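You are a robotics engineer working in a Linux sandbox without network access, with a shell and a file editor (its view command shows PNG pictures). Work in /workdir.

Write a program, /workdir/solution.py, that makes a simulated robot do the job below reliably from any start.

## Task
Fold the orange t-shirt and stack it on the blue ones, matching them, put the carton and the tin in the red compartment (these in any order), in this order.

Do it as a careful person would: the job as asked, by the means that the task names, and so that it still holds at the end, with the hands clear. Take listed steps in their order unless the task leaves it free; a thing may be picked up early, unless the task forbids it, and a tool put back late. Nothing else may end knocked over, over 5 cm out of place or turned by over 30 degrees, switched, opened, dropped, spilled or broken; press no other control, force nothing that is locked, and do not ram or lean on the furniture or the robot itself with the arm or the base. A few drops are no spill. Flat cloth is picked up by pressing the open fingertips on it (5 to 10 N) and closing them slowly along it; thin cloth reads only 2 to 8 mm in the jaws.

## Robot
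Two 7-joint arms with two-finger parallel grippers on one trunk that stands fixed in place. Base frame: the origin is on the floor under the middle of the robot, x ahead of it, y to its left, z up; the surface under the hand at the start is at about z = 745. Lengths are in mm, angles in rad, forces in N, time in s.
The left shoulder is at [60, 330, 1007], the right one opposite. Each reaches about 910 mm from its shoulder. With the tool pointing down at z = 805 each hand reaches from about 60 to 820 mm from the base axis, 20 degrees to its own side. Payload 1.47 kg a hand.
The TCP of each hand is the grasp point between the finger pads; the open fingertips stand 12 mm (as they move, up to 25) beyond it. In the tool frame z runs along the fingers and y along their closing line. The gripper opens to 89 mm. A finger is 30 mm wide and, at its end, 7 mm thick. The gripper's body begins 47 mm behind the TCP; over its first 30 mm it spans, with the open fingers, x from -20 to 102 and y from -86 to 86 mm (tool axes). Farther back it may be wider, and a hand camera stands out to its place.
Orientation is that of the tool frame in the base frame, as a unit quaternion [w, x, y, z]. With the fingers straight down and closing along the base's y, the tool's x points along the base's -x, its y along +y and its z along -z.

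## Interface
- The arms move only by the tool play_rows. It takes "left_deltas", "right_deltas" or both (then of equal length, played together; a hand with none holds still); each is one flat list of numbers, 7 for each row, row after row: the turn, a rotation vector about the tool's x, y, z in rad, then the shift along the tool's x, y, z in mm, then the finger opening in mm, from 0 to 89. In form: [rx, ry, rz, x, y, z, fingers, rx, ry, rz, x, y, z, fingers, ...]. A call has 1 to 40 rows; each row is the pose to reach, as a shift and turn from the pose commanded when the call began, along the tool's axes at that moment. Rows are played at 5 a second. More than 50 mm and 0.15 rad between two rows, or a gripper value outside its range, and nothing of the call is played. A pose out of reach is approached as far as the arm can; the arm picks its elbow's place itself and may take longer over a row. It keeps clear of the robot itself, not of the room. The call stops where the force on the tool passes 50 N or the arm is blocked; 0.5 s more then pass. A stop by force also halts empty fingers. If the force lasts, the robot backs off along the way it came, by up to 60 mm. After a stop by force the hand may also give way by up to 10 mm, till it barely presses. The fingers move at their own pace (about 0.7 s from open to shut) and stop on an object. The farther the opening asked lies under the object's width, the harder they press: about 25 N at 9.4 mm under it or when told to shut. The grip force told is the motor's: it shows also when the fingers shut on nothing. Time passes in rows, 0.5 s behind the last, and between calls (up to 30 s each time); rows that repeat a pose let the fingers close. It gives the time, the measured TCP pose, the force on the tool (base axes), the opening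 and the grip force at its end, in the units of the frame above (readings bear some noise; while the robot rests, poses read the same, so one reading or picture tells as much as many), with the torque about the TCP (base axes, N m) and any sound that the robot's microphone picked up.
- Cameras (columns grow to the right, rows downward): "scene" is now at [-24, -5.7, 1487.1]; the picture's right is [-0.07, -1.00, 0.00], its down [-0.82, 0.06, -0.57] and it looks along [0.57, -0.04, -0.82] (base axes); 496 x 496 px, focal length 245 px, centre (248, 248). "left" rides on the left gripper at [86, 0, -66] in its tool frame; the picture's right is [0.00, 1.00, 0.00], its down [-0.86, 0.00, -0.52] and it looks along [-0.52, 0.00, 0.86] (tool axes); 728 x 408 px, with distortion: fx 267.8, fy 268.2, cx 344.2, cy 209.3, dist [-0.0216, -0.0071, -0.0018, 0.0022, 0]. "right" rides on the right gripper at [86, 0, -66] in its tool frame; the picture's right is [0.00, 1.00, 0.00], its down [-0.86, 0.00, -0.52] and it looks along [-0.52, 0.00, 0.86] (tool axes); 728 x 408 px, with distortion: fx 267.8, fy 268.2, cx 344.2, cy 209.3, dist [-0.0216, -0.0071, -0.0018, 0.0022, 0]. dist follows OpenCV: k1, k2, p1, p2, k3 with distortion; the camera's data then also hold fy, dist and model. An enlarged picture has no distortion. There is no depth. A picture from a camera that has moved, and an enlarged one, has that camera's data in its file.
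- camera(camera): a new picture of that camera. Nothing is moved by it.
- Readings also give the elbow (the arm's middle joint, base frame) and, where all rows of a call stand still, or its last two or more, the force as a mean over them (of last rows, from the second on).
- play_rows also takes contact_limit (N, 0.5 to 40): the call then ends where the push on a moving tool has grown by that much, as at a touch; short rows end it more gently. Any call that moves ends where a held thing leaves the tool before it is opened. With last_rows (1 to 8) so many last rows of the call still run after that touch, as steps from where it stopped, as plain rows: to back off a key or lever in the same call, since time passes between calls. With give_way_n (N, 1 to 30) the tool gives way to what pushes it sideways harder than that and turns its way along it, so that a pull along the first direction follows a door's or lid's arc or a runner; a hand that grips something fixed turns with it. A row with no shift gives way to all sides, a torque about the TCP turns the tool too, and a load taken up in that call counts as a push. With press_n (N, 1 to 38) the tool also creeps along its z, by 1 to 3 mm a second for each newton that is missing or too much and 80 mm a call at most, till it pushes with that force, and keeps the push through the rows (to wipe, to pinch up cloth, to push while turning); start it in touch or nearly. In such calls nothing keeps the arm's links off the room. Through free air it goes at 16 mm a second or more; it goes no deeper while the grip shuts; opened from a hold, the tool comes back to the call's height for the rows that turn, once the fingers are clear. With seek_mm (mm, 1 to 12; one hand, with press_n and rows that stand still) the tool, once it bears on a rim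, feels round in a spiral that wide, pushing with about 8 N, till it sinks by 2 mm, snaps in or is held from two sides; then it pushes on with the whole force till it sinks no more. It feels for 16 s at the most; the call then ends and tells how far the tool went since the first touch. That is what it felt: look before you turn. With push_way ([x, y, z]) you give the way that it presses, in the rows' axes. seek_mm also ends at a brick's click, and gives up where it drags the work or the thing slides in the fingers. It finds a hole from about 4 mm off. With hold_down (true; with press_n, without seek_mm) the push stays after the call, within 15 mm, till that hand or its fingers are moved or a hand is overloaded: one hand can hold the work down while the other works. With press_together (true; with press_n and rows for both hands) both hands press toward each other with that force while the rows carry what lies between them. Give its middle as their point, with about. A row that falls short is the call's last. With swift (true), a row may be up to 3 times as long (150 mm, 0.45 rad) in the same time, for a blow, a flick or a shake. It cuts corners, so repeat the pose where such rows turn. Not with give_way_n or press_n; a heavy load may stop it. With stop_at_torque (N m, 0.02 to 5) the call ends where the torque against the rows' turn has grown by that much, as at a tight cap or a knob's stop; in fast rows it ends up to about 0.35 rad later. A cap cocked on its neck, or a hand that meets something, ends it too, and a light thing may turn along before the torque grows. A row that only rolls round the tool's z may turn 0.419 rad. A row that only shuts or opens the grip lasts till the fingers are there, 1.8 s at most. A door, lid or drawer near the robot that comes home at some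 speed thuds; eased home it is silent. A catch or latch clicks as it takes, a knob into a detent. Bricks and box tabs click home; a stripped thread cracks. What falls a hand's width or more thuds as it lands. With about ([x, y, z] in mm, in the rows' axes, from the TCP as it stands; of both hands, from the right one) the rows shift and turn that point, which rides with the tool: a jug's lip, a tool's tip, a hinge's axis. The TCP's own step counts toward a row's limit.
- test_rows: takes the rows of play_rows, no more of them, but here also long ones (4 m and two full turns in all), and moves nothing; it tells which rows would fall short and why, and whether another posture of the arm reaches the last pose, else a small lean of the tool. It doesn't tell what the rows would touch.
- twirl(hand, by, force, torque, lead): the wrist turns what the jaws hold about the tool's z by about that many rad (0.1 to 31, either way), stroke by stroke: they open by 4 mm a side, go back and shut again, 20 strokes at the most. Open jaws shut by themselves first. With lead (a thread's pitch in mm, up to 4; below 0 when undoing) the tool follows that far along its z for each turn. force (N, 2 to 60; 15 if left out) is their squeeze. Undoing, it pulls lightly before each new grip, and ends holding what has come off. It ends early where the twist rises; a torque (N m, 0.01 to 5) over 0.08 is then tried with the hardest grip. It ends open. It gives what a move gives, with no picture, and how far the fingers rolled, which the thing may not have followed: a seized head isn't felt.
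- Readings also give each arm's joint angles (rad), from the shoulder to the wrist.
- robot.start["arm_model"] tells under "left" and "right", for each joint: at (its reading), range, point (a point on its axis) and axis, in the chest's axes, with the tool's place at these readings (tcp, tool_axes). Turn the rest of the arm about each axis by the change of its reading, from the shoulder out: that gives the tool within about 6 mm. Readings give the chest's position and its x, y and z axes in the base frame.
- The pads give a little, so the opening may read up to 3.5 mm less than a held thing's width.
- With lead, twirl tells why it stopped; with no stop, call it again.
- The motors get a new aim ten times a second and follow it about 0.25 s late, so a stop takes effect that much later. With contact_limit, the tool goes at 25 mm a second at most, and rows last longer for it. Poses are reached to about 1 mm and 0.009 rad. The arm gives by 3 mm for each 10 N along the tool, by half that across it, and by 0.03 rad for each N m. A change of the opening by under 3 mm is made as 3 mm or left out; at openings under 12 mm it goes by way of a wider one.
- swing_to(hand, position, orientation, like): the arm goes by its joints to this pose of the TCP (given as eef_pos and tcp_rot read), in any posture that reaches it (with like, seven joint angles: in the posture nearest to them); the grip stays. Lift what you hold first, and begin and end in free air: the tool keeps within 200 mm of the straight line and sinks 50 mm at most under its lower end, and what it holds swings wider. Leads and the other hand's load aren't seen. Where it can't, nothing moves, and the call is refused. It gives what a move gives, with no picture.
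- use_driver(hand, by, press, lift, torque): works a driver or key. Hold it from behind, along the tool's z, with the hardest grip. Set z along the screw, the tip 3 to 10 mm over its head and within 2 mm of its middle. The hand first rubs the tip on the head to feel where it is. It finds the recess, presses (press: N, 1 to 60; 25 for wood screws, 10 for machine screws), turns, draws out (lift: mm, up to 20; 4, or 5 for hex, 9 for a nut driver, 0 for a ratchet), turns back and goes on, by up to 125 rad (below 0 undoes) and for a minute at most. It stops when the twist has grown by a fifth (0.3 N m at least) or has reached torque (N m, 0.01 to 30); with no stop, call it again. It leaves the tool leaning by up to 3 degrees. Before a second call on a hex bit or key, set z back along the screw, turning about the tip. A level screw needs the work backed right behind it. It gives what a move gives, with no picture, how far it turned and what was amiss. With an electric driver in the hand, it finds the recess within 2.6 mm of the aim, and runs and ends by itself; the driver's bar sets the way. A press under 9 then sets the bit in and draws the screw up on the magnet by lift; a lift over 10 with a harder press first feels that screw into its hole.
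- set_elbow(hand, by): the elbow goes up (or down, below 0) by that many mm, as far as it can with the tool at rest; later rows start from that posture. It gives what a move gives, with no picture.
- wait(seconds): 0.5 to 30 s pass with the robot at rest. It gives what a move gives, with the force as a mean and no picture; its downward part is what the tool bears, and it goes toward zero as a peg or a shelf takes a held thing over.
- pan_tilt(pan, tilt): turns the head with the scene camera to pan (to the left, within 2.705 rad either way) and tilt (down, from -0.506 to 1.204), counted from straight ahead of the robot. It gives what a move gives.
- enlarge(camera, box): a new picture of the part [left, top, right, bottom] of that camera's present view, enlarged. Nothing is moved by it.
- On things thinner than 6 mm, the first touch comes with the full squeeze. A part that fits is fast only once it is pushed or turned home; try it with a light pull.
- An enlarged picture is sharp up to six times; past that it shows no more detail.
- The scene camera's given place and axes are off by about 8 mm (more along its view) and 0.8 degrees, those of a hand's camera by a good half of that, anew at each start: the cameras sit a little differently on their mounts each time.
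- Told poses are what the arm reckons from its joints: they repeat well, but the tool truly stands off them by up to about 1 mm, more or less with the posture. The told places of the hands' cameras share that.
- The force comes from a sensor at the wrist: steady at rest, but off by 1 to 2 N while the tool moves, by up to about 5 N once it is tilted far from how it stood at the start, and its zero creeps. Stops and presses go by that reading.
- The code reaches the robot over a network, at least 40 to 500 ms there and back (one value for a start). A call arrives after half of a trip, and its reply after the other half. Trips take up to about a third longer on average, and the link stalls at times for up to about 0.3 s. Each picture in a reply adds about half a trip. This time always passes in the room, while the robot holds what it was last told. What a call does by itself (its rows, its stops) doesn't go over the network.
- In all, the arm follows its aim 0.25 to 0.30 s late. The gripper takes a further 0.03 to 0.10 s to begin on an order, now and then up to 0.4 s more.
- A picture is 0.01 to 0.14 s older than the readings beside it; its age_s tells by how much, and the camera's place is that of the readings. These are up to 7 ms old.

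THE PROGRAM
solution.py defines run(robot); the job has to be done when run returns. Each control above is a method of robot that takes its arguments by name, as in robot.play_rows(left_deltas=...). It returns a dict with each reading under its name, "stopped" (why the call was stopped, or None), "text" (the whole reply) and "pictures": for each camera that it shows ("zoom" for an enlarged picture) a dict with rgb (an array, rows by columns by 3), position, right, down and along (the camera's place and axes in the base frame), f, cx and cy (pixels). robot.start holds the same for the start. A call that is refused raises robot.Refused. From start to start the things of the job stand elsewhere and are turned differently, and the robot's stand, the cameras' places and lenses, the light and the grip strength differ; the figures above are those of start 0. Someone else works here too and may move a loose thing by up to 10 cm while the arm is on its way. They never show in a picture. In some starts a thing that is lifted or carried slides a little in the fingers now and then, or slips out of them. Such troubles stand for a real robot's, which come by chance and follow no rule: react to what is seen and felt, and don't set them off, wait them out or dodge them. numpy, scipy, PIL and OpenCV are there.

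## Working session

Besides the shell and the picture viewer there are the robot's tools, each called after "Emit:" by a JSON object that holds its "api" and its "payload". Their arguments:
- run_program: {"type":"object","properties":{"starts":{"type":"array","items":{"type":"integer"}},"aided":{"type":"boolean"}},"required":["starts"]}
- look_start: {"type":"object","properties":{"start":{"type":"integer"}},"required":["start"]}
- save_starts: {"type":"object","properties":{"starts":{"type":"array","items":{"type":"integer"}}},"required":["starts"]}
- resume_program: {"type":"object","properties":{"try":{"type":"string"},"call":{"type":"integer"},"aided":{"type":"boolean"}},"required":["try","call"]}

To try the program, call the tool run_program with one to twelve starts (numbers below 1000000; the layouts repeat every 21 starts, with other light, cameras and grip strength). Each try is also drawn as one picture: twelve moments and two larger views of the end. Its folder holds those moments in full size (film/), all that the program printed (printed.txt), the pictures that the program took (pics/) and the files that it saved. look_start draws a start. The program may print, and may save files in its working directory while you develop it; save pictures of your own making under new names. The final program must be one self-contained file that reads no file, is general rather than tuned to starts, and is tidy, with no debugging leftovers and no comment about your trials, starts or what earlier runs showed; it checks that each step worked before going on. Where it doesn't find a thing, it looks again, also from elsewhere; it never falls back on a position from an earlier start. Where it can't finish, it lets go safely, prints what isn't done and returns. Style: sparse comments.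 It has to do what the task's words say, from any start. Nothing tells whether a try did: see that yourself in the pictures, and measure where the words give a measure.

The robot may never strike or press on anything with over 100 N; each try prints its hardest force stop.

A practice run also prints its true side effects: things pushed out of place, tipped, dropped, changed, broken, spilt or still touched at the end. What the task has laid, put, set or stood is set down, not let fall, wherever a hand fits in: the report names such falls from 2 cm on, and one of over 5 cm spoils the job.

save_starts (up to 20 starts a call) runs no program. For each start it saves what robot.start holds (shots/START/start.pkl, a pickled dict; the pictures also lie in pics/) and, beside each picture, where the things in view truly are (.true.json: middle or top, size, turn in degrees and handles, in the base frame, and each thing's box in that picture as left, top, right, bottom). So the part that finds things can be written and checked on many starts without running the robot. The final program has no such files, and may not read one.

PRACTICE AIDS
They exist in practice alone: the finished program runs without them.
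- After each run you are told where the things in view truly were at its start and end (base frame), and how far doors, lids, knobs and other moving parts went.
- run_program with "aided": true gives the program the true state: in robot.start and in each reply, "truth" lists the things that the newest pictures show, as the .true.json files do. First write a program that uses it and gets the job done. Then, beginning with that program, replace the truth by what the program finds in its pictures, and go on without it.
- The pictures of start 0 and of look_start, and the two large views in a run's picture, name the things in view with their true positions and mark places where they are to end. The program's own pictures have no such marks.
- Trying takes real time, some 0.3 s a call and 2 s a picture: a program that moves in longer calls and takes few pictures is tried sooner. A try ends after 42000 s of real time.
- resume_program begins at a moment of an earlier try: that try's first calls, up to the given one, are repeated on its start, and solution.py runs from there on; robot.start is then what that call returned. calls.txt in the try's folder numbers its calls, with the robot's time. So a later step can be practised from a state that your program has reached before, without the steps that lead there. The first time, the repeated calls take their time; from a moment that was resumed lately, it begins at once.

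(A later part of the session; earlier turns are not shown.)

View /workdir/tmp/a.png

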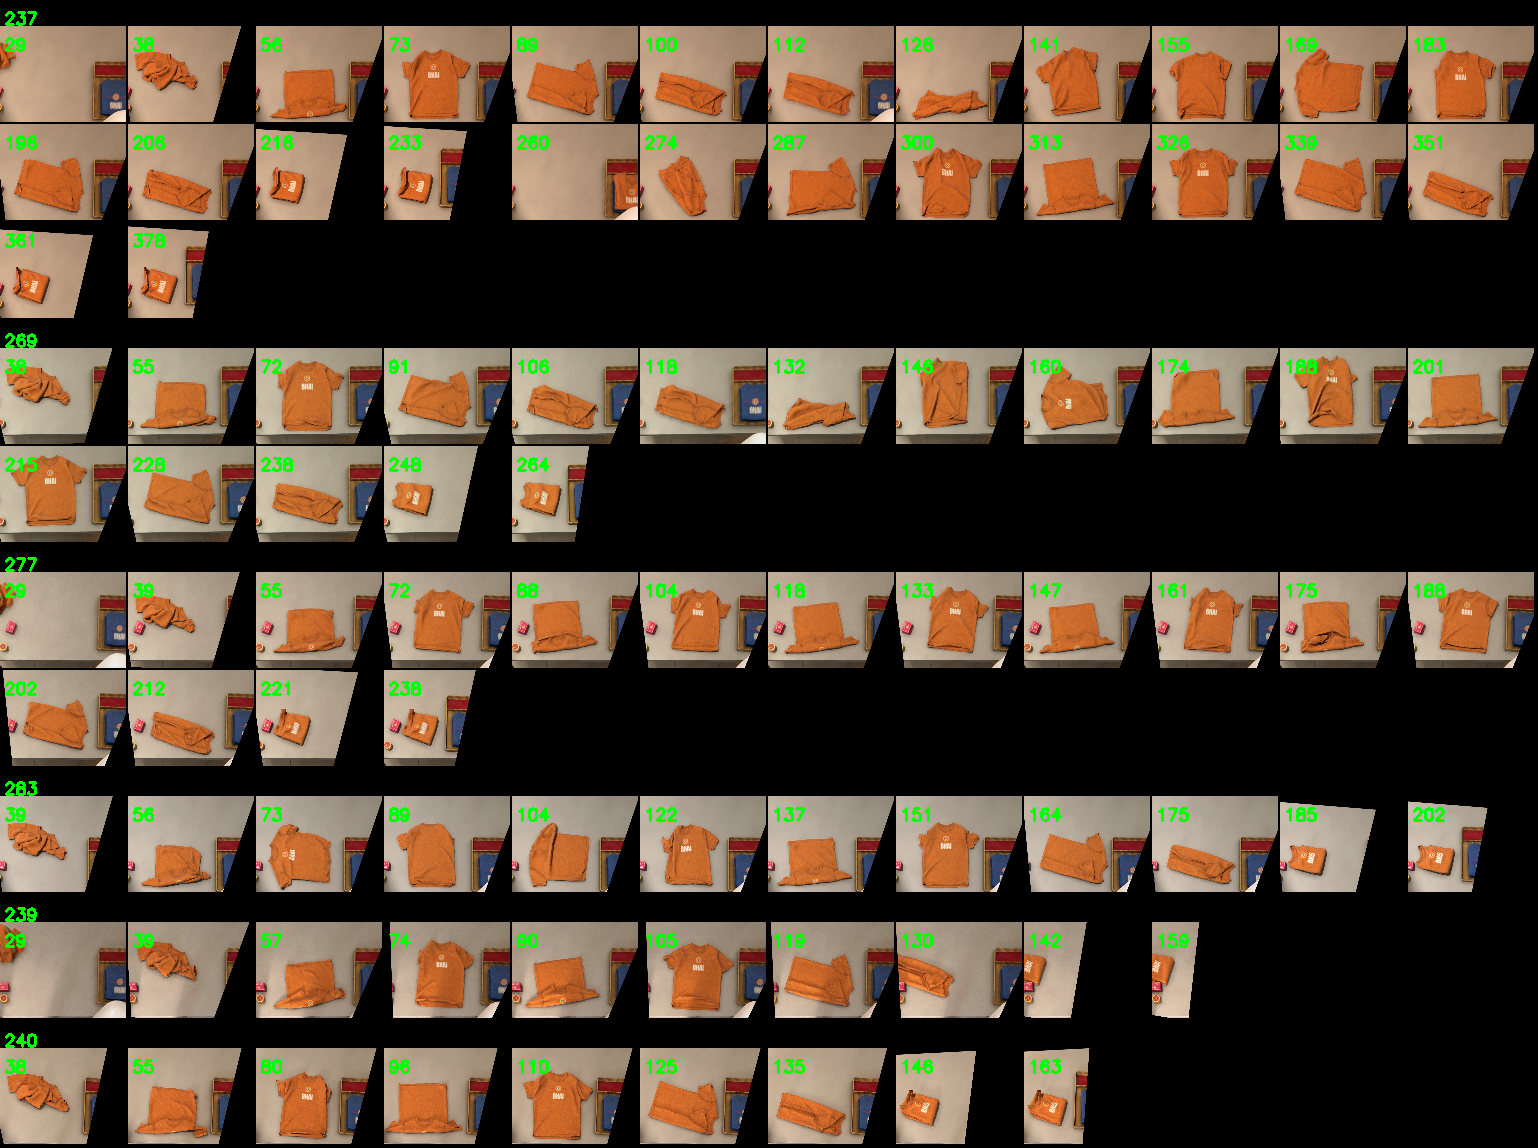

